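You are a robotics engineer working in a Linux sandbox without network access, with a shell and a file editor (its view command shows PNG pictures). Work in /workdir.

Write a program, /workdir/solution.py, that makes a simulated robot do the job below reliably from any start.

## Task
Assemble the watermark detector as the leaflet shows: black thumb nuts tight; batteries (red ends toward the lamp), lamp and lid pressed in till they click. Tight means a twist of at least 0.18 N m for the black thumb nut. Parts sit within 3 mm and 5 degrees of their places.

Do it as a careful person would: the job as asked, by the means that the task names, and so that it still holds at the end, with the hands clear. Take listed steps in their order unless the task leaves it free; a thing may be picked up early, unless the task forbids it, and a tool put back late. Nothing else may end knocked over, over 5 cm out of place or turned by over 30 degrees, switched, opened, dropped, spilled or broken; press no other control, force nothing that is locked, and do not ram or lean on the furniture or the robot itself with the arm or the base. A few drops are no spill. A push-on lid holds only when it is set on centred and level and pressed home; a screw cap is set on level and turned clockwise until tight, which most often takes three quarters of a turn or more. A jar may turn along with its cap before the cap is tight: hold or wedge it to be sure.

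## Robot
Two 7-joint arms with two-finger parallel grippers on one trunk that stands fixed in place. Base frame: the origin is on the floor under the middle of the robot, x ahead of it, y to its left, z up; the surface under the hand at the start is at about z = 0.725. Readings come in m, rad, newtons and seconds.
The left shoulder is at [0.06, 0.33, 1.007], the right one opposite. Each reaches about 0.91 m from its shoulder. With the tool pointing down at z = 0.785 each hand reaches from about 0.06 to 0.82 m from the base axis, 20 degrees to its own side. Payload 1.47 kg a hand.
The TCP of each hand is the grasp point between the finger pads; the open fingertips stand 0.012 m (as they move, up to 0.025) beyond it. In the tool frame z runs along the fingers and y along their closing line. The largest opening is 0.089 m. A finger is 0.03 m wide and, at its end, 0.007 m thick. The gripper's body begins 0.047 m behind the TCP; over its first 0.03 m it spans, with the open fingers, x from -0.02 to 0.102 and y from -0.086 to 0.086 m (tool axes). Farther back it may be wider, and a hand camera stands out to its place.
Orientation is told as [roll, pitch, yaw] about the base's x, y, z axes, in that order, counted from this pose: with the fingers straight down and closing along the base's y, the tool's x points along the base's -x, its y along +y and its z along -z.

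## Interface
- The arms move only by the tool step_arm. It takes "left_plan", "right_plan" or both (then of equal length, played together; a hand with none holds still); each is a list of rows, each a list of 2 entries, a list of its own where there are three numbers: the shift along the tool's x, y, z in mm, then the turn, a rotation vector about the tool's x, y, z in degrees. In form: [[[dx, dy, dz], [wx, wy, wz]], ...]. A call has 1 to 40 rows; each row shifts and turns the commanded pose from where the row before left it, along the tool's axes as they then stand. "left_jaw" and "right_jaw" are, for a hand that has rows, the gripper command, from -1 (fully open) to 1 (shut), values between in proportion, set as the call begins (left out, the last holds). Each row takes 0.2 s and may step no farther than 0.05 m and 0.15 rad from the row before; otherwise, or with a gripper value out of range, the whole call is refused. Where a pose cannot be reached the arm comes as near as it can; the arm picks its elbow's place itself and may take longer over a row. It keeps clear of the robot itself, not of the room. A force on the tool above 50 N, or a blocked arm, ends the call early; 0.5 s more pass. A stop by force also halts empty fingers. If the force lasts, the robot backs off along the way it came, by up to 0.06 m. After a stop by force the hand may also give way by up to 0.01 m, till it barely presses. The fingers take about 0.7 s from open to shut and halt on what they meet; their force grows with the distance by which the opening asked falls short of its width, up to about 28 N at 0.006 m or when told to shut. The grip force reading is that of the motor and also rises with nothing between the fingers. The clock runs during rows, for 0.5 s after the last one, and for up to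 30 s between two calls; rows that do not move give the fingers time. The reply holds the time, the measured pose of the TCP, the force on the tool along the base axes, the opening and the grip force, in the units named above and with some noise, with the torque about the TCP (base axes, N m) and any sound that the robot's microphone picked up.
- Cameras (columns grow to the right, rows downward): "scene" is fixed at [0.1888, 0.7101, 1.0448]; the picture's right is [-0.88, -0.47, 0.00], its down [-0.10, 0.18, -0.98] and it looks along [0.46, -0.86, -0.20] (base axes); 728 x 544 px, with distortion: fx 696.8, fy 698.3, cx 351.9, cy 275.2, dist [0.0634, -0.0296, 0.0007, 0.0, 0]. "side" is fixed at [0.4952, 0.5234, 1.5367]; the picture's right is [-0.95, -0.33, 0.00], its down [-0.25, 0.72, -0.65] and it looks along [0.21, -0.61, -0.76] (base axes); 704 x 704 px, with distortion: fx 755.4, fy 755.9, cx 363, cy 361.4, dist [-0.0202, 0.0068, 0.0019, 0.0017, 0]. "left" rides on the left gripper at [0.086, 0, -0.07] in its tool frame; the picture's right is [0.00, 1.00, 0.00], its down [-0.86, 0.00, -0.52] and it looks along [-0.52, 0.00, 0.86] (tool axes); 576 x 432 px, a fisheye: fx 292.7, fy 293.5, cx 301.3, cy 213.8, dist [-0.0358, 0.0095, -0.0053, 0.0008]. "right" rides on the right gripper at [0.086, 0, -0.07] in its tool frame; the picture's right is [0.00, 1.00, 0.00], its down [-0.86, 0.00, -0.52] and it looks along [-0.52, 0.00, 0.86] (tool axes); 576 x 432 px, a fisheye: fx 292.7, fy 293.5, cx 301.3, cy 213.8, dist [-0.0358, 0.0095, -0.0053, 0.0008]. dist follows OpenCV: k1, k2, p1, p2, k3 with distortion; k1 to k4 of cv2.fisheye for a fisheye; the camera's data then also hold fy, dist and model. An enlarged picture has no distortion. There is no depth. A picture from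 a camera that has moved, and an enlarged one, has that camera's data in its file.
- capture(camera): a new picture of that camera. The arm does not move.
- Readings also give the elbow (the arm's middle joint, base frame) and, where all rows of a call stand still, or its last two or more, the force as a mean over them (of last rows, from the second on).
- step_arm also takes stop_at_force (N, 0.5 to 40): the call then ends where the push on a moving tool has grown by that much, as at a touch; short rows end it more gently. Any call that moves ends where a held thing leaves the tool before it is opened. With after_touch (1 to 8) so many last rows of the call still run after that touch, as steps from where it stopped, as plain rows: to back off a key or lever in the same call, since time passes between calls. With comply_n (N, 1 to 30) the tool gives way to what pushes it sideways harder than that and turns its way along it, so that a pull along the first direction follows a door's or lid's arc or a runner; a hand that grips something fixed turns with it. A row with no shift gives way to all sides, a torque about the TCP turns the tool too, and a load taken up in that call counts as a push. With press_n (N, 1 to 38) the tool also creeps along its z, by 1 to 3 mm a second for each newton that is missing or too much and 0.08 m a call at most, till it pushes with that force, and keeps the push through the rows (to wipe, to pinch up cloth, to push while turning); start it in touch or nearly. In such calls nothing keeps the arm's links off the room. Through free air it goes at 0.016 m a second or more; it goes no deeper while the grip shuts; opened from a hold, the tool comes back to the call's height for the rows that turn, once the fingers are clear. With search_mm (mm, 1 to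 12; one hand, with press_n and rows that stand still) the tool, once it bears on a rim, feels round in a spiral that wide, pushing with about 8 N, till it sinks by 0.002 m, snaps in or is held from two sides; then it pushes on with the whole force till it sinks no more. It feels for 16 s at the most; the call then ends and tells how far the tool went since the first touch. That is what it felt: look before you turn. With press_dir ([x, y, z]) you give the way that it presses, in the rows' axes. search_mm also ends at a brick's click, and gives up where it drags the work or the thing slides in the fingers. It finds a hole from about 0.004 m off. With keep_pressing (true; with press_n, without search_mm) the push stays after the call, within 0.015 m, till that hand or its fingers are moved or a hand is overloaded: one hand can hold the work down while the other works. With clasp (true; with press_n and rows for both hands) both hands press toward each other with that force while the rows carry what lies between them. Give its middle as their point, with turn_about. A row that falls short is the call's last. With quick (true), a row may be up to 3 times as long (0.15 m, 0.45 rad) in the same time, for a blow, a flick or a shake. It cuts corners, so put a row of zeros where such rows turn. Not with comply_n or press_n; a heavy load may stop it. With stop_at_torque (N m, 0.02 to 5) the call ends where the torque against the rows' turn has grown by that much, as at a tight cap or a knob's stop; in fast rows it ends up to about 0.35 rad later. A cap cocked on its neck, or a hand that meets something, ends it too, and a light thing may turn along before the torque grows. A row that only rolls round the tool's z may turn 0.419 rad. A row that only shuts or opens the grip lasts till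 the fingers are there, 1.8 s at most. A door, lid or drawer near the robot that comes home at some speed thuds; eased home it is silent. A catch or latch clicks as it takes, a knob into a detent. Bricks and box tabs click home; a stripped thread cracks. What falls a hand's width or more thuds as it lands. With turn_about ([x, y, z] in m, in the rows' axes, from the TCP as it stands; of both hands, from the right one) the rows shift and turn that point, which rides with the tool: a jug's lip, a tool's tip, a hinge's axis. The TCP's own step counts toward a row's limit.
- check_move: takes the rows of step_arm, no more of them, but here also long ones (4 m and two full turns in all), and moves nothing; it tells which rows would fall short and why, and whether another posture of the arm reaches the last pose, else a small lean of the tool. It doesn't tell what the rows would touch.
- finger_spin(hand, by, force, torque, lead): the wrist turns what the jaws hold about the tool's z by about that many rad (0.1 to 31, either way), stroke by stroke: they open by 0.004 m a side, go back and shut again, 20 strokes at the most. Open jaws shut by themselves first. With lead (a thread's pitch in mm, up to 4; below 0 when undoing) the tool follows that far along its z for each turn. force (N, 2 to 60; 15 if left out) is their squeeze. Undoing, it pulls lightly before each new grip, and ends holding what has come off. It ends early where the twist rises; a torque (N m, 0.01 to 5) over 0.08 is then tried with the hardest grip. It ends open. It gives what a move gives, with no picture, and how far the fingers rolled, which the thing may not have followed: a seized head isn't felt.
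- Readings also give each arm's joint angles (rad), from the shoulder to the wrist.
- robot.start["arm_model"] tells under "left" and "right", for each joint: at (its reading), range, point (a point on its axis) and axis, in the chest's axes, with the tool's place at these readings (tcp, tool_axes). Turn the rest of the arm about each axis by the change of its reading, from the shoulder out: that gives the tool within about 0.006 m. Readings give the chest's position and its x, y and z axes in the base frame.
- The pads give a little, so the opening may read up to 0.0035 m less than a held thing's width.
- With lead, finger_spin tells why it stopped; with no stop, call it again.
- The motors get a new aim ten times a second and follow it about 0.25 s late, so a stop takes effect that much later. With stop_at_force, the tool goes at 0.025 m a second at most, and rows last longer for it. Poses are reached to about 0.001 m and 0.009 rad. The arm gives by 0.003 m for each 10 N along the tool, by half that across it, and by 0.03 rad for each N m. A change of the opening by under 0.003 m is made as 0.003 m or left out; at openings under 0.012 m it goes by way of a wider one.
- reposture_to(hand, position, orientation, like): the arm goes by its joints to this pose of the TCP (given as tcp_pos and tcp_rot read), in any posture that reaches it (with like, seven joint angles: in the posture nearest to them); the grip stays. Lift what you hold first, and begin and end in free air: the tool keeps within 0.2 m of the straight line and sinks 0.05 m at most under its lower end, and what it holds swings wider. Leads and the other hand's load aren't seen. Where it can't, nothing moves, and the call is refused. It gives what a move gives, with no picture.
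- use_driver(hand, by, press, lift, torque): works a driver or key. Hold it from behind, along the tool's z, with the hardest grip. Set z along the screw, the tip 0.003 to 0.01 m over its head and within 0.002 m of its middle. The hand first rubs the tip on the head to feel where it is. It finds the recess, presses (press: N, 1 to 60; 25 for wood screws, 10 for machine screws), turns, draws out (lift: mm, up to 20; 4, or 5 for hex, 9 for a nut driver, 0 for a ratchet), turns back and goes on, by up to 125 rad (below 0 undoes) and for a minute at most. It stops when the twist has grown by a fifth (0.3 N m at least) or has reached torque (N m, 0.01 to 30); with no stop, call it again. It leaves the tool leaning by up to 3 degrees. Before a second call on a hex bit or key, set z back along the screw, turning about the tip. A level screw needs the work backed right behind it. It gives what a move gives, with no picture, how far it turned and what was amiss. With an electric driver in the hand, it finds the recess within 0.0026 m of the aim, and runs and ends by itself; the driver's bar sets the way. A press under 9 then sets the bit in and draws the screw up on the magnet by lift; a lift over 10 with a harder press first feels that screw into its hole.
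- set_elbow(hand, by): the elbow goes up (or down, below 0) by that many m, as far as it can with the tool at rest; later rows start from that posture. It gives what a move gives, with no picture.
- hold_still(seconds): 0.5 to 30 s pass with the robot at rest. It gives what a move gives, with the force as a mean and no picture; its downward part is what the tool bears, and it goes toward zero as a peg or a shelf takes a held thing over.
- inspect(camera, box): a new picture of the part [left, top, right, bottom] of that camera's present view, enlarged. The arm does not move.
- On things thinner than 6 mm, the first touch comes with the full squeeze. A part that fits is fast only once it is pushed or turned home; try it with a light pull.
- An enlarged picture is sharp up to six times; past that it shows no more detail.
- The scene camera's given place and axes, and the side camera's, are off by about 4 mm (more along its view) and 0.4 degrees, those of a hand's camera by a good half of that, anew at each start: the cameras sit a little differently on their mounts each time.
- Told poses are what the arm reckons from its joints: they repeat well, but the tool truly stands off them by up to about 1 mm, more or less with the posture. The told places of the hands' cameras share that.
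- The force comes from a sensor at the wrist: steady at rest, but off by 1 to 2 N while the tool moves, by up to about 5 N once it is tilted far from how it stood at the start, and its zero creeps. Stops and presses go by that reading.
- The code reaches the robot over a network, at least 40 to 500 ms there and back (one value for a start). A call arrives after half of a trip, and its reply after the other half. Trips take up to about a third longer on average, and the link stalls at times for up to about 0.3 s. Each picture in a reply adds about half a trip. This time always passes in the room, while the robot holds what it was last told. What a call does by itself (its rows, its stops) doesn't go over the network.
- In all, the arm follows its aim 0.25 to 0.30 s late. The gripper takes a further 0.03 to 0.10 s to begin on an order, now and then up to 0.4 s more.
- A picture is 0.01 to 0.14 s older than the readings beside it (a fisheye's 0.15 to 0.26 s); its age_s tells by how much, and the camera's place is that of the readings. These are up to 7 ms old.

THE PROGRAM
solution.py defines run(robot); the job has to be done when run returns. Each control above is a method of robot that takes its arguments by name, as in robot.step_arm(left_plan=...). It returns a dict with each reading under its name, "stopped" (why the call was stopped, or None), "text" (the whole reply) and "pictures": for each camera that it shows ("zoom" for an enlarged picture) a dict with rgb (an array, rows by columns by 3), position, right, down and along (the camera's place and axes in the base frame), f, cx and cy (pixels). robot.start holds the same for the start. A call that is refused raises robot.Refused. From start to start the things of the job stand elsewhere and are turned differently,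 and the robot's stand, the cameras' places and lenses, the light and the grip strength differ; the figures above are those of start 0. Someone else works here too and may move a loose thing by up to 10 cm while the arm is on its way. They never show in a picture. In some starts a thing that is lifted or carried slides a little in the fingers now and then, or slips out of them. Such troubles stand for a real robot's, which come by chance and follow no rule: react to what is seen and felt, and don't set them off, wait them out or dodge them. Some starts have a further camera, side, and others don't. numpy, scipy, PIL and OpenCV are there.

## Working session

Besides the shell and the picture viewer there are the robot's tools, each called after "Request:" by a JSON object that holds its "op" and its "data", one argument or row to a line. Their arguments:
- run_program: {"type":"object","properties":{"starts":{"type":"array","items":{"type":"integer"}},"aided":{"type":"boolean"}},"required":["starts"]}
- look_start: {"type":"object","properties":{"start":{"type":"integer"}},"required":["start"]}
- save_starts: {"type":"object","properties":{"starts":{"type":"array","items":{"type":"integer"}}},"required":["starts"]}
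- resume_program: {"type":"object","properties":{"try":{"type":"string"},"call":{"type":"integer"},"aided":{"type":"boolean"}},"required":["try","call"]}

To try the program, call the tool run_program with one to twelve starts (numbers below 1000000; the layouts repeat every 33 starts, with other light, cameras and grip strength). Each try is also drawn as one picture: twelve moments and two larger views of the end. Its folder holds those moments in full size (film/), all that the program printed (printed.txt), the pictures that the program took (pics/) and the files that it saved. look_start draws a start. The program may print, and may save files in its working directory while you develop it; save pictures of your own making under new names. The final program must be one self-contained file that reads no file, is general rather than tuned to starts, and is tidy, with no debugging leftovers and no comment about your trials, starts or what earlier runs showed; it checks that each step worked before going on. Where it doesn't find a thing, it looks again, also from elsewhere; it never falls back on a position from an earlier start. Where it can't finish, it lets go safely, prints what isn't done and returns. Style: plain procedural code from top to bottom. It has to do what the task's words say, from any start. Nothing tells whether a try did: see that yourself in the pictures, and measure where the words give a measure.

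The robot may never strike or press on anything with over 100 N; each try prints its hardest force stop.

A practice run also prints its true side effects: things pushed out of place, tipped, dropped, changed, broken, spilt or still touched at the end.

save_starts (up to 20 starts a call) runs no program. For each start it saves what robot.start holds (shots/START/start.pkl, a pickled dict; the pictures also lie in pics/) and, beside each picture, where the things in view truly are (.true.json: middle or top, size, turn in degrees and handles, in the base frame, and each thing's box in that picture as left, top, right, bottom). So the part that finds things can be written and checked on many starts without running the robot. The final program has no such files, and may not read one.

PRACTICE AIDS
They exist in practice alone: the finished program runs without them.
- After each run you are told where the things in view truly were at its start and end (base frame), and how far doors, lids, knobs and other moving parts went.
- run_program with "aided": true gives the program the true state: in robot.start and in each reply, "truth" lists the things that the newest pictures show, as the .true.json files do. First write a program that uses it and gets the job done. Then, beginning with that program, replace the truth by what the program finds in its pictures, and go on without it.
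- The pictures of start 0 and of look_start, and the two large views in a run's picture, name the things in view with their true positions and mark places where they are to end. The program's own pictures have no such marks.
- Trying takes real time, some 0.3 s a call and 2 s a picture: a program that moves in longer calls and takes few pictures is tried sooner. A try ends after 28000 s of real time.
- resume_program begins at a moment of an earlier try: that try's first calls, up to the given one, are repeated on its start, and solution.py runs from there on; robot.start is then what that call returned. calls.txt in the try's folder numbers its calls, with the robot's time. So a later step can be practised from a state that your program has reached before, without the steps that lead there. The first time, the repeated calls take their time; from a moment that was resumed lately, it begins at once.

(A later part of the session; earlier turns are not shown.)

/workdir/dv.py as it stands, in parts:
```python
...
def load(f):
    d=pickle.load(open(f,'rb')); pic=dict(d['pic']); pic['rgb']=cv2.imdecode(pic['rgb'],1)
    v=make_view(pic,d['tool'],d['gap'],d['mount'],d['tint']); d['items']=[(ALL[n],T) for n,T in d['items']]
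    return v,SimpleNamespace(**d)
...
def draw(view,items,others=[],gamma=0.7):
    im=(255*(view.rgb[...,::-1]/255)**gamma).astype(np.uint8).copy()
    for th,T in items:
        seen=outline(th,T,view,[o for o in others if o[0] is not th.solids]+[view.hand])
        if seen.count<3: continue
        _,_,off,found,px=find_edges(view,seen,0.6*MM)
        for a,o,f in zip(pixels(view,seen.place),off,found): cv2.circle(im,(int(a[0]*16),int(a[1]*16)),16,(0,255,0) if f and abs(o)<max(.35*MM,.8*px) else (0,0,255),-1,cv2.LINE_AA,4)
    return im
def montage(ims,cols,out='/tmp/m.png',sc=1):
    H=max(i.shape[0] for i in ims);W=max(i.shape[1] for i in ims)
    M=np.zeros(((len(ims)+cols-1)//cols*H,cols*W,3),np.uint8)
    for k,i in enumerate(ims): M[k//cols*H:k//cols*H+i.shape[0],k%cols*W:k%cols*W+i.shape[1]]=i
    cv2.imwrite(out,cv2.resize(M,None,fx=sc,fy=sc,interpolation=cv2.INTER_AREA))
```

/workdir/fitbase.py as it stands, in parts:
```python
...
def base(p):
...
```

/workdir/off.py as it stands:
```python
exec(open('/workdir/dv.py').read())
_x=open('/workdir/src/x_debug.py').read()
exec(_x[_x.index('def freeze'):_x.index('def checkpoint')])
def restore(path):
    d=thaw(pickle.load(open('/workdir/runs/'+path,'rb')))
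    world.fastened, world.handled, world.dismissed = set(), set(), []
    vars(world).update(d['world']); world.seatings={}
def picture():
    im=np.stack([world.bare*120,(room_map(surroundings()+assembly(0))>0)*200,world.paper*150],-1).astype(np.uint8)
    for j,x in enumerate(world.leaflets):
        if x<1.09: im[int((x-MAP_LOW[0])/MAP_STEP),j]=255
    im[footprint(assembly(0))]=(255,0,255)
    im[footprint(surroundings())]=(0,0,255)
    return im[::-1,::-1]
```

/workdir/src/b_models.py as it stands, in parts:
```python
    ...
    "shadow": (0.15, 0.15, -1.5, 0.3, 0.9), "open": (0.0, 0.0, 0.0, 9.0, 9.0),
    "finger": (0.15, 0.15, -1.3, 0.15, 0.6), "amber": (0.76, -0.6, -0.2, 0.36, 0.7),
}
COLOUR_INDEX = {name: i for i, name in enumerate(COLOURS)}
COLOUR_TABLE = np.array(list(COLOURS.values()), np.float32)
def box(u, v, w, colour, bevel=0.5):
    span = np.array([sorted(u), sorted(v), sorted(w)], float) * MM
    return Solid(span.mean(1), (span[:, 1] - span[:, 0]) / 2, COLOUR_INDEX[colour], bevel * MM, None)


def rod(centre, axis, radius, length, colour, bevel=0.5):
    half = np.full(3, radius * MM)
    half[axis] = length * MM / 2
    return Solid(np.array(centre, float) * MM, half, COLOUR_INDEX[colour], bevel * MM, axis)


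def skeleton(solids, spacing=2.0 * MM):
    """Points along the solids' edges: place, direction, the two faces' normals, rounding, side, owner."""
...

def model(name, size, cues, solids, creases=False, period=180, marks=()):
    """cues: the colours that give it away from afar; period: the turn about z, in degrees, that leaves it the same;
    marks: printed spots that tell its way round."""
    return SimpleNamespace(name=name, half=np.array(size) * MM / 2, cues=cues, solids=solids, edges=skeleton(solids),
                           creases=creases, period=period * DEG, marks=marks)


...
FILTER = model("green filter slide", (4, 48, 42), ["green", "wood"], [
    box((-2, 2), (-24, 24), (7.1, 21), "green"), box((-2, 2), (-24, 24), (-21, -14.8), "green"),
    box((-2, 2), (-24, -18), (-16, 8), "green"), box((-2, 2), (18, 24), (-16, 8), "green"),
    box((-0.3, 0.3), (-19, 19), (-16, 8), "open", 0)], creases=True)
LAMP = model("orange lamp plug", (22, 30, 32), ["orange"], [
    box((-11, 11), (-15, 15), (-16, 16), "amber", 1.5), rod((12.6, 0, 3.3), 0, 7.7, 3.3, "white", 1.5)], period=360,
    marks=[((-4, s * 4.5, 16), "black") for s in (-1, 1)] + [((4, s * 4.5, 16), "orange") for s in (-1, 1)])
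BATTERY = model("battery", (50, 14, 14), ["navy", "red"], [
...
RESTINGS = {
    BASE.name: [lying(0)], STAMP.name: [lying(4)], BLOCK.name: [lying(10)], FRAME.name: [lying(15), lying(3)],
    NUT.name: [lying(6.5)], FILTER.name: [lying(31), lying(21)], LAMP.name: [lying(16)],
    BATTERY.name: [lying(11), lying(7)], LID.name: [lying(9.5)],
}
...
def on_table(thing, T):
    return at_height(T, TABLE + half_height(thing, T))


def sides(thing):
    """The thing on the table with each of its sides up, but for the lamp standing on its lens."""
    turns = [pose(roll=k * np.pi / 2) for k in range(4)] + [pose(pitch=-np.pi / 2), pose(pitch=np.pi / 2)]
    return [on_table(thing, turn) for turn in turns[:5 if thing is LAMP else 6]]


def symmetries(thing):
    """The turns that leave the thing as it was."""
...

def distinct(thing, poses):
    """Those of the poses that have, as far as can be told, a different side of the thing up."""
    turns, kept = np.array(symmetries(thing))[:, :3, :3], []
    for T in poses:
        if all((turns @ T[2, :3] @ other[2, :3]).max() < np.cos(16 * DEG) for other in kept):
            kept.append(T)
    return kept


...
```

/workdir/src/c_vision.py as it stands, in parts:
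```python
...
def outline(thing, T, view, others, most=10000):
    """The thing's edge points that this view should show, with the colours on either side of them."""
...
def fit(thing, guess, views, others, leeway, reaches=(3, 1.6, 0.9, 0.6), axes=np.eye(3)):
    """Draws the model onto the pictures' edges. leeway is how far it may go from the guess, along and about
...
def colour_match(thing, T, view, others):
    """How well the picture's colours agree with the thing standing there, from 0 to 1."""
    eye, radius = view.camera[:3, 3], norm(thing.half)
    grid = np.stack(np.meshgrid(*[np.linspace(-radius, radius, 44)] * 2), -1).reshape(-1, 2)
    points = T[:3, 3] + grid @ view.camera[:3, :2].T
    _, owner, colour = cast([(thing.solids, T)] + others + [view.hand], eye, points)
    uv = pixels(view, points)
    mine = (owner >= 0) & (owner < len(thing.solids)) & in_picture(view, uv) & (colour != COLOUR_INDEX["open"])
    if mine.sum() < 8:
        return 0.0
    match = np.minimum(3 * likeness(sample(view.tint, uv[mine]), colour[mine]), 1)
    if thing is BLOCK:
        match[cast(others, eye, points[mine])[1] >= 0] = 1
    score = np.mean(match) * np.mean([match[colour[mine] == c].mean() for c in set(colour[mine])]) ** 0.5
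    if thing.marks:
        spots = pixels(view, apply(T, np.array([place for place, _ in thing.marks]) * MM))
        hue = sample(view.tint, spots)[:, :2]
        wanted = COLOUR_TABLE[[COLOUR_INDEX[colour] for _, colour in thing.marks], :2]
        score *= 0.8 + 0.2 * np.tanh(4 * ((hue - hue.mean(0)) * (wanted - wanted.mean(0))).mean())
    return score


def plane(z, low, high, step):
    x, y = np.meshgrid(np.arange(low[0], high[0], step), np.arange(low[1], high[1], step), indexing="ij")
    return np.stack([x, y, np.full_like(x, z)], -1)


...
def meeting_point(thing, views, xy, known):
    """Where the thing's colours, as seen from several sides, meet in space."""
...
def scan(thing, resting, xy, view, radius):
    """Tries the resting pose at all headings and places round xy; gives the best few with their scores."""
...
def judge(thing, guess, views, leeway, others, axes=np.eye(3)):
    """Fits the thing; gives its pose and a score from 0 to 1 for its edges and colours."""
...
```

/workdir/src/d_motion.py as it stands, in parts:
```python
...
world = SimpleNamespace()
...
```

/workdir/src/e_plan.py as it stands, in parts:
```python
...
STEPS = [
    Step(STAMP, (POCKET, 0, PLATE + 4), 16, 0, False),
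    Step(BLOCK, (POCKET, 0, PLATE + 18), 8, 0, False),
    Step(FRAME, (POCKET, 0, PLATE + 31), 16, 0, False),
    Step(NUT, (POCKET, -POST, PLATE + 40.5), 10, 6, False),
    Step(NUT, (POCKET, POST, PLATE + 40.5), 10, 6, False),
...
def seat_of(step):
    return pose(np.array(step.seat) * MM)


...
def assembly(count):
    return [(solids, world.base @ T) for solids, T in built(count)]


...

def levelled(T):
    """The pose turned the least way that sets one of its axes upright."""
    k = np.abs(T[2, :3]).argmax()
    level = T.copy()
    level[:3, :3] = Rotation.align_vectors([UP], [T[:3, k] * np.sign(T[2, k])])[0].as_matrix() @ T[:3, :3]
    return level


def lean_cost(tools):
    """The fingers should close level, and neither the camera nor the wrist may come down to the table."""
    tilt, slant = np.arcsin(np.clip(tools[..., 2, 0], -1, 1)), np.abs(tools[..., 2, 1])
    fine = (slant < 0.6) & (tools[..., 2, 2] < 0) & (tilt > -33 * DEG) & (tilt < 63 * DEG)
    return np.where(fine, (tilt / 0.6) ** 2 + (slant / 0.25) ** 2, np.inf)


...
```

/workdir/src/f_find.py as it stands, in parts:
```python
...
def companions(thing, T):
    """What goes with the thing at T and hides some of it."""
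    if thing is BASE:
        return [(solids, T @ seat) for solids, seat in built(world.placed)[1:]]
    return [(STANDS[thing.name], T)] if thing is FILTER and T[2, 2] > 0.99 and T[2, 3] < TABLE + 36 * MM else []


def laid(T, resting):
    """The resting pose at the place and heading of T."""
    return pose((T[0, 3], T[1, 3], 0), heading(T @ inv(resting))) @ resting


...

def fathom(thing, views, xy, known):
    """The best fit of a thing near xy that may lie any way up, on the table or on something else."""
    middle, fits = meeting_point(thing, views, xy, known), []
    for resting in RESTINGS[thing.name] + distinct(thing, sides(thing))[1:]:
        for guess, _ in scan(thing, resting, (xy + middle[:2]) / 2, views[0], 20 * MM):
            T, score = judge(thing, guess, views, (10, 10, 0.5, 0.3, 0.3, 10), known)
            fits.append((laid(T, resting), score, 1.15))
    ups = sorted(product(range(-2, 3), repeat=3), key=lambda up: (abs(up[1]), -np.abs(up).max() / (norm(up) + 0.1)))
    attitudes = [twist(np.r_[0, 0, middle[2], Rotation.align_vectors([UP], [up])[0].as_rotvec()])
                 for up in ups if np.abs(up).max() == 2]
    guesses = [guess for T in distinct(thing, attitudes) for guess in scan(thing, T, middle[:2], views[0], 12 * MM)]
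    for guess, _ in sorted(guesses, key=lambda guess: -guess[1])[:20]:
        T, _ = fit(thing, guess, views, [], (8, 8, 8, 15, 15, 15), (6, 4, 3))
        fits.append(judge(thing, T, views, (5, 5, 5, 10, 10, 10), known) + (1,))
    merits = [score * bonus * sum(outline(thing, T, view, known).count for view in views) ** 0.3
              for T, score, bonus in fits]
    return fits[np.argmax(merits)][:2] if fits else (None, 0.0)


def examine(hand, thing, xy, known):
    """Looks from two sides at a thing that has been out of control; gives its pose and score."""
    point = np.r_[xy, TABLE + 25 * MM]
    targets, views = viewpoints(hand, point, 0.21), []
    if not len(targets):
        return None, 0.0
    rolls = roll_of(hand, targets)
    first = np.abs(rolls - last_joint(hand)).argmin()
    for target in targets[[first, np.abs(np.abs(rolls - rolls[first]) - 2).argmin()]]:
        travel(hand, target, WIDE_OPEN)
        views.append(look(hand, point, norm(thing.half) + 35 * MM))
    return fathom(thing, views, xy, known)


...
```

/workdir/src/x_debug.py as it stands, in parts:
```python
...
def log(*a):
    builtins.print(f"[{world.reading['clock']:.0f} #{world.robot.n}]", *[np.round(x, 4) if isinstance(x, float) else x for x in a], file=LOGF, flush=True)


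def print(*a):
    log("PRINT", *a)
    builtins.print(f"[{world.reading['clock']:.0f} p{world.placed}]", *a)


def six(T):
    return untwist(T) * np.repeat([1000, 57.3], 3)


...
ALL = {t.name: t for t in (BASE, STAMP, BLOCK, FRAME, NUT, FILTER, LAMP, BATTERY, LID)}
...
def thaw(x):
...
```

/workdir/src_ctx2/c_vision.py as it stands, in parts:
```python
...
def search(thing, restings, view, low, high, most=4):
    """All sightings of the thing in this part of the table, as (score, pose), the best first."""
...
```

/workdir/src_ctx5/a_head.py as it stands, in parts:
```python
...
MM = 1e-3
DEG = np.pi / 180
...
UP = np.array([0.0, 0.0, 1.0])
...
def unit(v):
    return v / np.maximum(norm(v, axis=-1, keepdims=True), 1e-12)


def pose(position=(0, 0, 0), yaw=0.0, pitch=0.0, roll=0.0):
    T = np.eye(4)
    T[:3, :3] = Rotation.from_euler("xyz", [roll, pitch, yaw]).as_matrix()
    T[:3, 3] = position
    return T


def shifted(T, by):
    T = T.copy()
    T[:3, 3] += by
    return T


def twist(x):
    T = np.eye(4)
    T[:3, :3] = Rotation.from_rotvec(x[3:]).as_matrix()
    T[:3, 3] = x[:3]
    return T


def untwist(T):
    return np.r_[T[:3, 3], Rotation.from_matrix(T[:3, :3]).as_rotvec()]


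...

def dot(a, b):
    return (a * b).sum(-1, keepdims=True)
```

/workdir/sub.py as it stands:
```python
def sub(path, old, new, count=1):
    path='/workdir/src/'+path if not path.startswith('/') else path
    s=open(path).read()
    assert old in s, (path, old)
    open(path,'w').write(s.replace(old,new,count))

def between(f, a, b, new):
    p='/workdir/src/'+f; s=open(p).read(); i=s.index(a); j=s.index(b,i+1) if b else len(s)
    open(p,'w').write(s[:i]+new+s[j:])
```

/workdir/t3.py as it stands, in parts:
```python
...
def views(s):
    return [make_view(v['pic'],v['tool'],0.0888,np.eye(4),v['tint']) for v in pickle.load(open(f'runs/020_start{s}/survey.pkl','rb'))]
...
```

```bash
cd /workdir && cp -r src src_ctx7 && python3 - <<'EOF'
from sub import *
sub('b_models.py','''def model(name, size, cues, solids, creases=False, period=180, marks=()):
    """cues: the colours that give it away from afar; period: the turn about z, in degrees, that leaves it the same;
    marks: printed spots that tell its way round."""
    return SimpleNamespace(name=name, half=np.array(size) * MM / 2, cues=cues, solids=solids, edges=skeleton(solids),
                           creases=creases, period=period * DEG, marks=marks)
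''','''def model(name, size, cues, solids, creases=False, period=180, marks=()):
    """cues: the colours that give it away from afar; period: the turn about z, in degrees, that leaves it the same;
    marks: printed patches, of which only the colour counts."""
    return SimpleNamespace(name=name, half=np.array(size) * MM / 2, cues=cues, solids=[*solids, *marks],
                           edges=skeleton(solids), creases=creases, period=period * DEG)
''')
sub('b_models.py','''rod((12.6, 0, 3.3), 0, 7.7, 3.3, "white", 1.5)], period=360,
    marks=[((-4, s * 4.5, 16), "black") for s in (-1, 1)] + [((4, s * 4.5, 16), "orange") for s in (-1, 1)])''',
'''rod((12.6, 0, 3.3), 0, 7.7, 3.3, "lens", 1.5)], period=360,
    marks=[box((x, x + 3), (x / 2 - 2.3, 2.3 - x / 2), (16, 16.05), "black", 0) for x in (-6.5, -3.5, -0.5)])''')
sub('b_models.py','''"amber": (0.76, -0.6, -0.2, 0.36, 0.7),
''','''"amber": (0.76, -0.6, -0.2, 0.36, 0.7),
    "lens": (0.2, 0.0, 0.2, 0.12, 0.9),
''')
between('c_vision.py','    score = np.mean(match) * np.mean([match','def plane(','''    return np.mean(match) * np.mean([match[colour[mine] == c].mean() for c in set(colour[mine])]) ** 0.5


''')
sub('b_models.py','''def distinct(thing, poses):''','''def look_alikes(thing):
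    """The turns that leave the thing's outline much as it was, though not the thing."""
    kept = []
    for turn in (twist(np.r_[0, 0, 0, by]) for by in Rotation.create_group("O").as_rotvec()):
        alike = np.abs(np.log(np.abs(turn[:3, :3]) @ thing.half / thing.half)).max() < 0.2
        if alike and not any(np.allclose(turn @ same, other) for same in symmetries(thing) for other in kept):
            kept.append(turn)
    return kept


def distinct(thing, poses):''')
EOF
cat > t17.py <<'EOF'
exec(open('/workdir/off.py').read())
print({n:len(look_alikes(t)) for n,t in ALL.items()}, six(look_alikes(LAMP)[0]))
import re
fs=[f for r in sys.argv[1].split(',') for f in sorted(glob.glob(f'runs/{r}*/v*_s[ie]*.pkl'))]
for f in fs:
    v,d=load(f)
    if not d.items or d.items[0][0].name not in [n for n in ALL if re.search(sys.argv[2],n)]: continue
    th,T=d.items[0]
    world.base=d.base
    if 'seat' in f and not f.startswith('runs/03'): others=assembly(d.placed-1)
    elif 'seat' in f: others=assembly(0)+[(FILTER.solids,d.base@seat_of(STEPS[5]))]
    else: others=companions(th,T)
    r=[judge(th,T@turn,[v],(3,3,3,3,3,3),others)[1] for turn in [np.eye(4)]+look_alikes(th)]
    print(f[5:],th.name[:8],np.array(r))
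EOF
python3 t17.py 026,030,032 lamp
```

```text
{'detector base': 2, 'stamp plate': 4, 'clear acrylic block': 2, 'blue clamp frame': 1, 'black thumb nut': 2, 'green filter slide': 4, 'orange lamp plug': 8, 'battery': 2, 'grey battery lid': 2} [  0.     0.     0.   180.01   0.     0.  ]
026_start0/v043_sight.pkl blue cla [0.99 0.69]
026_start0/v047_seat.pkl blue cla [0.92 0.71]
026_start0/v068_sight.pkl orange l [0.88 0.59 0.72 0.66 0.88 0.29 0.38 0.44 0.44]
026_start0/v072_seat.pkl orange l [0.86 0.72 0.65 0.58 0.86 0.47 0.72 0.59 0.46]
026_start10/v035_sight.pkl blue cla [0.99 0.7 ]
026_start10/v036_sight.pkl blue cla [0. 0.]
026_start10/v039_sight.pkl blue cla [0.98 0.7 ]
026_start10/v043_seat.pkl blue cla [0.94 0.71]
026_start10/v063_sight.pkl orange l [0.95 0.85 0.42 0.42 0.95 0.49 0.49 0.23 0.23]
026_start10/v068_seat.pkl orange l [0.88 0.86 0.44 0.4  0.88 0.42 0.59 0.3  0.21]
026_start11/v049_sight.pkl blue cla [0.96 0.68]
026_start11/v053_seat.pkl blue cla [0.93 0.69]
026_start11/v080_sight.pkl orange l [0.85 0.57 0.73 0.67 0.85 0.52 0.54 0.61 0.61]
026_start11/v084_seat.pkl orange l [0.82 0.72 0.77 0.66 0.82 0.59 0.46 0.65 0.65]
026_start13/v052_sight.pkl blue cla [0.86 0.61]
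026_start13/v056_seat.pkl blue cla [0.89 0.69]
026_start13/v074_sight.pkl orange l [0.86 0.6  0.73 0.62 0.86 0.52 0.55 0.65 0.65]
026_start13/v075_sight.pkl orange l [0.89 0.6  0.73 0.67 0.89 0.35 0.36 0.44 0.44]
026_start13/v079_seat.pkl orange l [0.77 0.61 0.67 0.58 0.77 0.47 0.34 0.36 0.51]
026_start14/v039_sight.pkl blue cla [0.96 0.7 ]
026_start14/v043_seat.pkl blue cla [0.92 0.75]
026_start14/v061_sight.pkl orange l [0.86 0.76 0.67 0.54 0.86 0.46 0.49 0.36 0.36]
026_start14/v062_sight.pkl orange l [0.82 0.84 0.44 0.38 0.82 0.52 0.52 0.25 0.24]
026_start14/v066_seat.pkl orange l [0.88 0.84 0.45 0.39 0.88 0.41 0.58 0.28 0.23]
026_start2/v031_sight.pkl blue cla [0.98 0.69]
026_start2/v035_seat.pkl blue cla [0.91 0.69]
026_start2/v054_sight.pkl orange l [0.88 0.61 0.73 0.64 0.88 0.37 0.36 0.32 0.32]
026_start2/v059_seat.pkl orange l [0.69 0.75 0.42 0.42 0.69 0.48 0.7  0.35 0.27]
026_start24/v035_sight.pkl blue cla [0.95 0.71]
026_start24/v039_seat.pkl blue cla [0.92 0.7 ]
026_start4/v036_sight.pkl blue cla [0.97 0.7 ]
026_start4/v040_seat.pkl blue cla [0.9 0.7]
026_start4/v059_sight.pkl orange l [0.87 0.6  0.73 0.64 0.87 0.4  0.38 0.46 0.46]
026_start4/v064_seat.pkl orange l [0.88 0.83 0.79 0.69 0.88 0.53 0.47 0.56 0.56]
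026_start5/v036_sight.pkl blue cla [0.94 0.67]
026_start5/v040_seat.pkl blue cla [0.91 0.72]
026_start5/v058_sight.pkl orange l [0.86 0.83 0.43 0.4  0.86 0.51 0.5  0.24 0.24]
026_start5/v062_seat.pkl orange l [0.89 0.86 0.39 0.39 0.89 0.7  0.7  0.35 0.33]
026_start6/v027_sight.pkl blue cla [0.96 0.64]
026_start6/v031_seat.pkl blue cla [0.94 0.72]
026_start6/v053_sight.pkl orange l [0.87 0.6  0.73 0.68 0.87 0.35 0.4  0.37 0.37]
026_start6/v058_seat.pkl orange l [0.84 0.77 0.79 0.72 0.84 0.52 0.75 0.74 0.59]
026_start7/v033_sight.pkl blue cla [0.99 0.69]
026_start7/v037_seat.pkl blue cla [0.93 0.7 ]
026_start7/v055_sight.pkl orange l [0.87 0.61 0.73 0.65 0.87 0.4  0.41 0.37 0.36]
026_start7/v059_seat.pkl orange l [0.78 0.66 0.67 0.59 0.78 0.55 0.31 0.41 0.54]
026_start8/v042_sight.pkl blue cla [0.88 0.65]
026_start8/v047_seat.pkl blue cla [0.93 0.69]
026_start8/v072_sight.pkl orange l [0.88 0.61 0.73 0.64 0.88 0.4  0.39 0.47 0.47]
026_start8/v077_seat.pkl orange l [0.82 0.7  0.73 0.63 0.82 0.53 0.43 0.53 0.53]
030_start67/v056_sight.pkl blue cla [0.99 0.7 ]
030_start67/v060_sight.pkl blue cla [0.83 0.66]
030_start67/v064_seat.pkl blue cla [0.93 0.73]
030_start82/v045_sight.pkl blue cla [0.97 0.7 ]
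030_start82/v049_seat.pkl blue cla [0.94 0.73]
030_start82/v072_sight.pkl orange l [0.86 0.61 0.72 0.64 0.86 0.36 0.36 0.44 0.44]
030_start82/v076_seat.pkl orange l [0.85 0.83 0.8  0.68 0.85 0.57 0.49 0.59 0.59]
032_start70/v021_sight.pkl orange l [0. 0. 0. 0. 0. 0. 0. 0. 0.]
032_start70/v029_sight.pkl orange l [0.87 0.61 0.72 0.64 0.87 0.37 0.38 0.38 0.38]
032_start70/v033_sight.pkl orange l [0.48 0.69 0.67 0.42 0.48 0.34 0.34 0.45 0.44]
032_start70/v038_seat.pkl orange l [0.54 0.82 0.78 0.45 0.54 0.68 0.48 0.38 0.43]
032_start70/v039_seat.pkl orange l [0.59 0.81 0.87 0.65 0.59 0.63 0.49 0.55 0.74]
032_start72/v022_sight.pkl orange l [0.88 0.58 0.73 0.67 0.88 0.32 0.38 0.37 0.37]
032_start72/v026_sight.pkl orange l [0.86 0.6  0.73 0.64 0.86 0.42 0.38 0.44 0.44]
032_start72/v030_seat.pkl orange l [0.92 0.89 0.45 0.39 0.92 0.79 0.79 0.38 0.36]
032_start88/v018_sight.pkl orange l [0.85 0.57 0.71 0.63 0.85 0.52 0.56 0.6  0.6 ]
032_start88/v022_sight.pkl orange l [0.87 0.84 0.43 0.4  0.87 0.31 0.31 0.15 0.15]
032_start88/v026_seat.pkl orange l [0.87 0.83 0.41 0.38 0.87 0.81 0.62 0.36 0.35]
032_start91/v031_sight.pkl orange l [0.84 0.59 0.71 0.63 0.84 0.57 0.52 0.64 0.64]
032_start91/v036_sight.pkl orange l [0.95 0.95 0.47 0.47 0.95 0.48 0.73 0.35 0.24]
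032_start91/v037_sight.pkl orange l [0.62 0.62 0.62 0.48 0.62 0.3  0.43 0.29 0.35]
032_start91/v038_sight.pkl orange l [0.95 0.95 0.44 0.44 0.95 0.47 0.69 0.34 0.24]
032_start91/v039_sight.pkl orange l [0.6  0.6  0.6  0.47 0.6  0.29 0.42 0.3  0.35]
032_start91/v040_sight.pkl orange l [0.95 0.95 0.44 0.44 0.95 0.47 0.69 0.34 0.24]
032_start91/v041_sight.pkl orange l [0.61 0.61 0.61 0.47 0.61 0.31 0.45 0.3  0.34]
032_start91/v042_sight.pkl orange l [0.96 0.96 0.44 0.44 0.96 0.47 0.69 0.34 0.24]
032_start91/v043_sight.pkl orange l [0.6  0.6  0.61 0.47 0.6  0.3  0.42 0.3  0.33]
```

```bash
cd /workdir && python3 - <<'EOF'
from sub import *
sub('b_models.py','(16, 16.05), "black", 0) for x in','(16, 16.05), "ink", 0) for x in')
sub('b_models.py','''    "lens": (0.2, 0.0, 0.2, 0.12, 0.9),
''','''    "lens": (0.2, 0.0, 0.2, 0.12, 0.9), "ink": (0.15, 0.14, -0.5, 0.12, 0.7),
''')
s=open('src/e_plan.py').read(); i=s.index('def levelled'); j=s.index('def lean_cost'); lev=s[i:j]
open('src/e_plan.py','w').write(s[:i]+s[j:])
sub('a_head.py','def dot(a, b):',lev+'def dot(a, b):')
between('f_find.py','def fathom(','def examine(','''def fathom(thing, views, xy, known):
    """The best fit of a thing near xy that may lie any way up, on the table or on something else."""
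    def resting_fit(guess, resting):
        T, score = judge(thing, guess, views, (10, 10, 0.5, 0.3, 0.3, 10), known)
        return laid(T, resting), score, 1.15

    def free_fit(guess):
        T, score = judge(thing, guess, views, (5, 5, 5, 10, 10, 10), known)
        level = on_table(thing, levelled(T))
        lies_flat = norm(T[2, :3] - level[2, :3]) < 4 * DEG and abs(T[2, 3] - level[2, 3]) < 2 * MM
        return resting_fit(level, level @ inv(pose(level[:3, 3] * [1, 1, 0]))) if lies_flat else (T, score, 1)

    def merit(found):
        T, score, bonus = found
        return score * bonus * sum(outline(thing, T, view, known).count for view in views) ** 0.3

    middle = meeting_point(thing, views, xy, known)
    fits = [resting_fit(guess, resting) for resting in RESTINGS[thing.name] + distinct(thing, sides(thing))[1:]
            for guess, _ in scan(thing, resting, (xy + middle[:2]) / 2, views[0], 20 * MM)]
    ups = sorted(product(range(-2, 3), repeat=3), key=lambda up: (abs(up[1]), -np.abs(up).max() / (norm(up) + 0.1)))
    attitudes = [twist(np.r_[0, 0, middle[2], Rotation.align_vectors([UP], [up])[0].as_rotvec()])
                 for up in ups if np.abs(up).max() == 2]
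    guesses = [guess for T in distinct(thing, attitudes) for guess in scan(thing, T, middle[:2], views[0], 12 * MM)]
    fits += [free_fit(fit(thing, guess, views, [], (8, 8, 8, 15, 15, 15), (6, 4, 3))[0])
             for guess, _ in sorted(guesses, key=lambda guess: -guess[1])[:20]]
    fits += [free_fit(T @ turn) for T, _, _ in sorted(fits, key=merit)[-2:] for turn in look_alikes(thing)]
    return max(fits, key=merit, default=(None, 0.0))[:2]


''')
sub('f_find.py','resting_fit(level, level @ inv(pose(level[:3, 3] * [1, 1, 0])))','resting_fit(level, shifted(level, level[:3, 3] * [-1, -1, 0]))')
EOF
cat > t18.py <<'EOF'
exec(open('/workdir/off.py').read())
import os
ims=[]
for f in sorted(f for p in sys.argv[1].split(',') for f in glob.glob(f'runs/{p}*.known')):
    k=thaw(pickle.load(open(f,'rb'))); dirn=os.path.dirname(f)
    vs=[load(f'{dirn}/{n}.pkl') for n in k['names']]
    th=k['thing']
    t=time.time(); T,s=fathom(th,[v for v,_ in vs],k['xy'],k['known'])
    old=vs[0][1].items[0][1] if vs[0][1].items else None
    ch=min(norm(untwist(inv(old)@T@u)[3:]) for u in symmetries(th))/DEG
    print(f[5:-13],th.name[:10],round(s,2),T[:3,3]*1000,'up',T[2,:3],'moved',round(norm(T[:3,3]-old[:3,3])*1000,1),round(ch),'%.0fs'%(time.time()-t),flush=True)
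    if ch>10 or norm(T[:3,3]-old[:3,3])>0.002: ims+=[draw(v,[(th,T)],k['known']) for v,_ in vs]
if ims: montage(ims,4,sc=0.6)
EOF
(python3 t18.py '031*/' > /tmp/a.txt; cp /tmp/m.png /tmp/m1.png) & sleep 1; python3 - <<'EOF' > /tmp/b.txt
import sys; sys.argv=['x','032*/']
exec(open('/workdir/t18.py').read().replace('sc=0.6','sc=0.6,out="/tmp/m2.png"'))
EOF
wait; cat /tmp/a.txt /tmp/b.txt
```

```text
031_start69/v030 stamp plat 0.8 [ 525.39 -146.05  729.  ] up [ 0. -0.  1.] moved 0.0 0 16s
031_start69/v042 clear acry 0.5 [ 507.55 -296.32  745.  ] up [ 1. -0.  0.] moved 0.0 0 9s
031_start69/v046 clear acry 0.42 [ 507.83 -296.15  745.  ] up [1. 0. 0.] moved 0.0 0 8s
031_start69/v049 clear acry 0.54 [ 507.43 -296.21  745.  ] up [1. 0. 0.] moved 0.0 0 8s
031_start69/v053 clear acry 0.48 [ 507.71 -296.22  745.  ] up [ 1. -0. -0.] moved 0.0 0 7s
031_start69/v057 clear acry 0.42 [ 507.52 -296.2   745.  ] up [1. 0. 0.] moved 0.0 0 7s
031_start69/v060 clear acry 0.54 [ 507.58 -295.98  745.  ] up [-1.  0. -0.] moved 0.0 0 9s
031_start71/v046 stamp plat 0.87 [ 414.73 -196.09  729.  ] up [-0.  0.  1.] moved 0.0 0 16s
031_start71/v055 clear acry 0.86 [ 445.07 -181.87  735.  ] up [0. 0. 1.] moved 0.0 0 10s
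031_start71/v064 blue clamp 0.94 [586.99 -87.5  728.  ] up [0. 0. 1.] moved 0.0 0 14s
031_start73/v025 stamp plat 0.61 [584.62  54.87 763.46] up [-0.24  0.29  0.93] moved 0.0 0 13s
031_start92/v039 stamp plat 0.88 [519.91 -88.7  751.37] up [-0.   -0.01  1.  ] moved 2.3 2 12s
031_start92/v044 clear acry 0.75 [ 536.03 -254.48  735.  ] up [0. 0. 1.] moved 0.0 0 8s
031_start92/v053 blue clamp 0.84 [ 616.58 -271.01  740.  ] up [0. 0. 1.] moved 0.0 0 13s
031_start92/v069 black thum 0.75 [ 552.54 -173.7   731.5 ] up [ 0.  0. -1.] moved 0.0 12 6s
032_start70/v013 green filt 0.83 [654.65 129.36 727.  ] up [-1.  0. -0.] moved 0.0 0 12s
032_start70/v031 orange lam 0.72 [417.7   -6.78 749.82] up [1.   0.01 0.  ] moved 0.0 180 11s
032_start70/v050 battery 0.88 [595.02 209.14 732.  ] up [0. 0. 1.] moved 0.0 0 4s
032_start70/v059 grey batte 0.98 [465.28 163.17 734.5 ] up [0. 0. 1.] moved 0.0 0 14s
032_start72/v013 green filt 0.0 [622.38 353.92 722.54] up [0.98 0.   0.18] moved 10.8 81 11s
032_start72/v015 green filt 0.79 [502.43 125.36 775.58] up [ 0.   -0.35  0.94] moved 0.0 0 11s
032_start72/v024 orange lam 0.86 [653.7  110.13 741.  ] up [0. 0. 1.] moved 0.0 0 12s
032_start72/v070 grey batte 0.46 [475.91  45.26 745.5 ] up [ 0.01 -1.   -0.06] moved 3.4 4 13s
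032_start72/v072 grey batte 0.05 [ 545.27 -126.76  731.13] up [0.71 0.02 0.7 ] moved 0.0 0 15s
032_start72/v075 grey batte 0.83 [490.46  41.18 758.54] up [ 0.03 -0.04  1.  ] moved 0.0 0 18s
032_start88/v015 green filt 0.83 [ 556.78 -127.83  727.  ] up [1. 0. 0.] moved 0.0 0 13s
032_start88/v020 orange lam 0.89 [ 582.58 -160.27  763.51] up [0. 0. 1.] moved 0.0 0 11s
032_start88/v056 battery 0.88 [ 525.46 -144.73  760.55] up [-0.14  0.13 -0.98] moved 0.0 0 4s
032_start88/v060 grey batte 0.8 [433.18  42.87 734.5 ] up [-0.  0.  1.] moved 0.0 0 16s
032_start91/v013 green filt 0.48 [650.32  -6.32 760.22] up [-1.   -0.    0.02] moved 0.0 0 13s
032_start91/v018 green filt 0.47 [650.39  -5.9  760.41] up [-1.    0.03  0.03] moved 0.0 0 15s
032_start91/v023 green filt 0.88 [651.6   -6.36 756.04] up [-1.    0.    0.01] moved 0.0 0 13s
032_start91/v034 orange lam 0.81 [455.61 141.23 740.  ] up [ 0. -1.  0.] moved 0.0 0 13s
032_start91/v055 battery 0.88 [686.46 132.65 732.  ] up [0. 0. 1.] moved 0.0 0 4s
032_start91/v059 grey batte 0.75 [518.77  63.04 734.5 ] up [0. 0. 1.] moved 0.0 0 15s
```

```bash
cd /workdir && python3 - <<'EOF'
from sub import *
sub('f_find.py','''    fits += [free_fit(T @ turn) for T, _, _ in sorted(fits, key=merit)[-2:] for turn in look_alikes(thing)]
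''','''    ray = unit(middle - views[0].camera[:3, 3])
    fits += [free_fit(shifted(T, ray * by * MM)) for T, _, _ in sorted(fits, key=merit)[-2:] for by in (-10, -5, 5, 10)]
    fits += [free_fit(T @ turn) for T, _, _ in sorted(fits, key=merit)[-2:] for turn in look_alikes(thing)]
''')
s=open('t18.py').read().replace("if ch>10 or","if len(sys.argv)>2 or ch>10 or")
open('t18.py','w').write(s)
EOF
python3 t18.py '032_start91/v013,032_start91/v018,032_start91/v034,032_start72/v070,031_start73/v025,031_start92/v039' all
```

```text
031_start73/v025 stamp plat 0.6 [584.62  54.87 763.46] up [ 0.24 -0.29  0.93] moved 0.0 0 16s
031_start92/v039 stamp plat 0.88 [519.91 -88.7  751.37] up [0.   0.01 1.  ] moved 2.3 2 12s
032_start72/v070 grey batte 0.49 [475.48  44.89 745.01] up [-0.03  1.   -0.06] moved 4.0 4 13s
032_start91/v013 green filt 0.48 [650.32  -6.32 760.22] up [-1.   -0.    0.02] moved 0.0 0 12s
032_start91/v018 green filt 0.48 [652.2   -5.51 763.09] up [-1.    0.02  0.05] moved 3.3 1 11s
032_start91/v034 orange lam 0.81 [455.61 141.23 740.  ] up [ 0. -1. -0.] moved 0.0 0 12s
```

View /tmp/m.png

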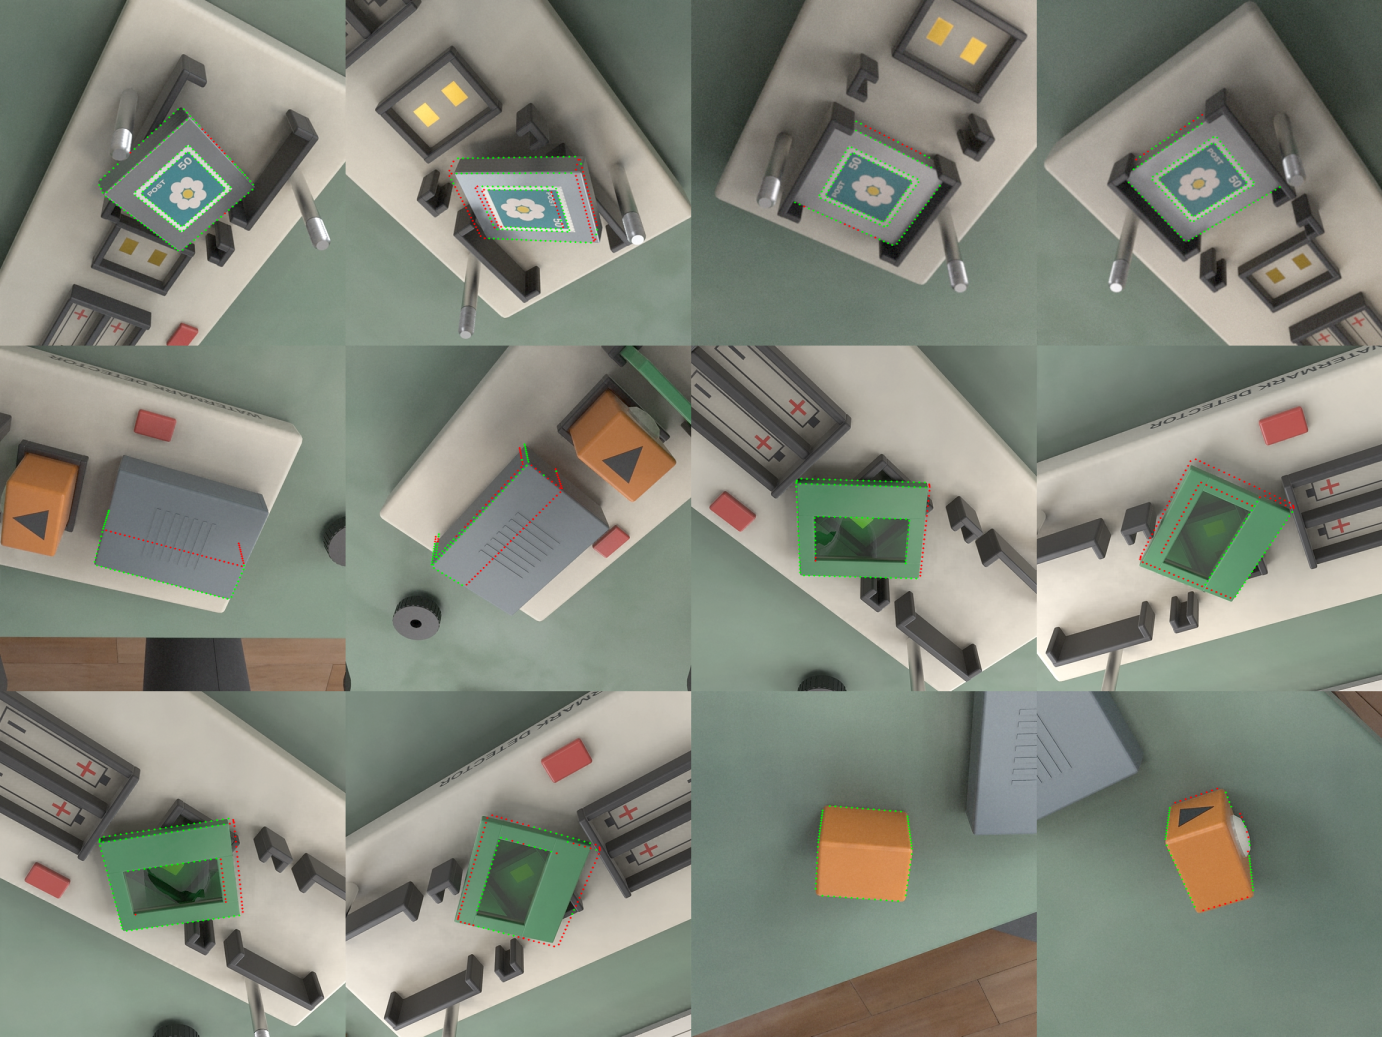

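```bash
cd /workdir && python3 - <<'EOF'
exec(open('/workdir/off.py').read())
for f in sorted(glob.glob('runs/03[12]*/*.known')):
    d=pickle.load(open(f[:-6]+'.pkl','rb'))
    print(f[5:-13],six(d['mount'])[:3], end=' | ')
EOF
```

```text
031_start69/v030 [-0.62 -2.98 -0.33] | 031_start69/v042 [-0.62 -2.98 -0.33] | 031_start69/v046 [-0.62 -2.98 -0.33] | 031_start69/v049 [-0.62 -2.98 -0.33] | 031_start69/v053 [-0.62 -2.98 -0.33] | 031_start69/v057 [-0.62 -2.98 -0.33] | 031_start69/v060 [-0.62 -2.98 -0.33] | 031_start71/v046 [-0.96 -0.01  2.66] | 031_start71/v055 [-0.96 -0.01  2.66] | 031_start71/v064 [-0.96 -0.01  2.66] | 031_start73/v025 [-0.  0. -0.] | 031_start92/v039 [0.43 0.99 2.7 ] | 031_start92/v044 [0.43 0.99 2.7 ] | 031_start92/v053 [0.43 0.99 2.7 ] | 031_start92/v069 [0.43 0.99 2.7 ] | 032_start70/v013 [1.07 1.63 2.56] | 032_start70/v031 [1.07 1.63 2.56] | 032_start70/v050 [1.07 1.63 2.56] | 032_start70/v059 [1.07 1.63 2.56] | 032_start72/v013 [-0.87  1.57 -0.79] | 032_start72/v015 [-0.87  1.57 -0.79] | 032_start72/v024 [-0.87  1.57 -0.79] | 032_start72/v070 [-0.87  1.57 -0.79] | 032_start72/v072 [-0.87  1.57 -0.79] | 032_start72/v075 [-0.87  1.57 -0.79] | 032_start88/v015 [0.59 0.11 2.08] | 032_start88/v020 [0.59 0.11 2.08] | 032_start88/v056 [0.59 0.11 2.08] | 032_start88/v060 [0.59 0.11 2.08] | 032_start91/v013 [ 0.  0. -0.] | 032_start91/v018 [-0.  0.  0.] | 032_start91/v023 [ 0.61 -2.6   1.12] | 032_start91/v034 [-0.18  0.84  0.97] | 032_start91/v055 [-0.18  0.84  0.97] | 032_start91/v059 [-0.18  0.84  0.97] | 
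```

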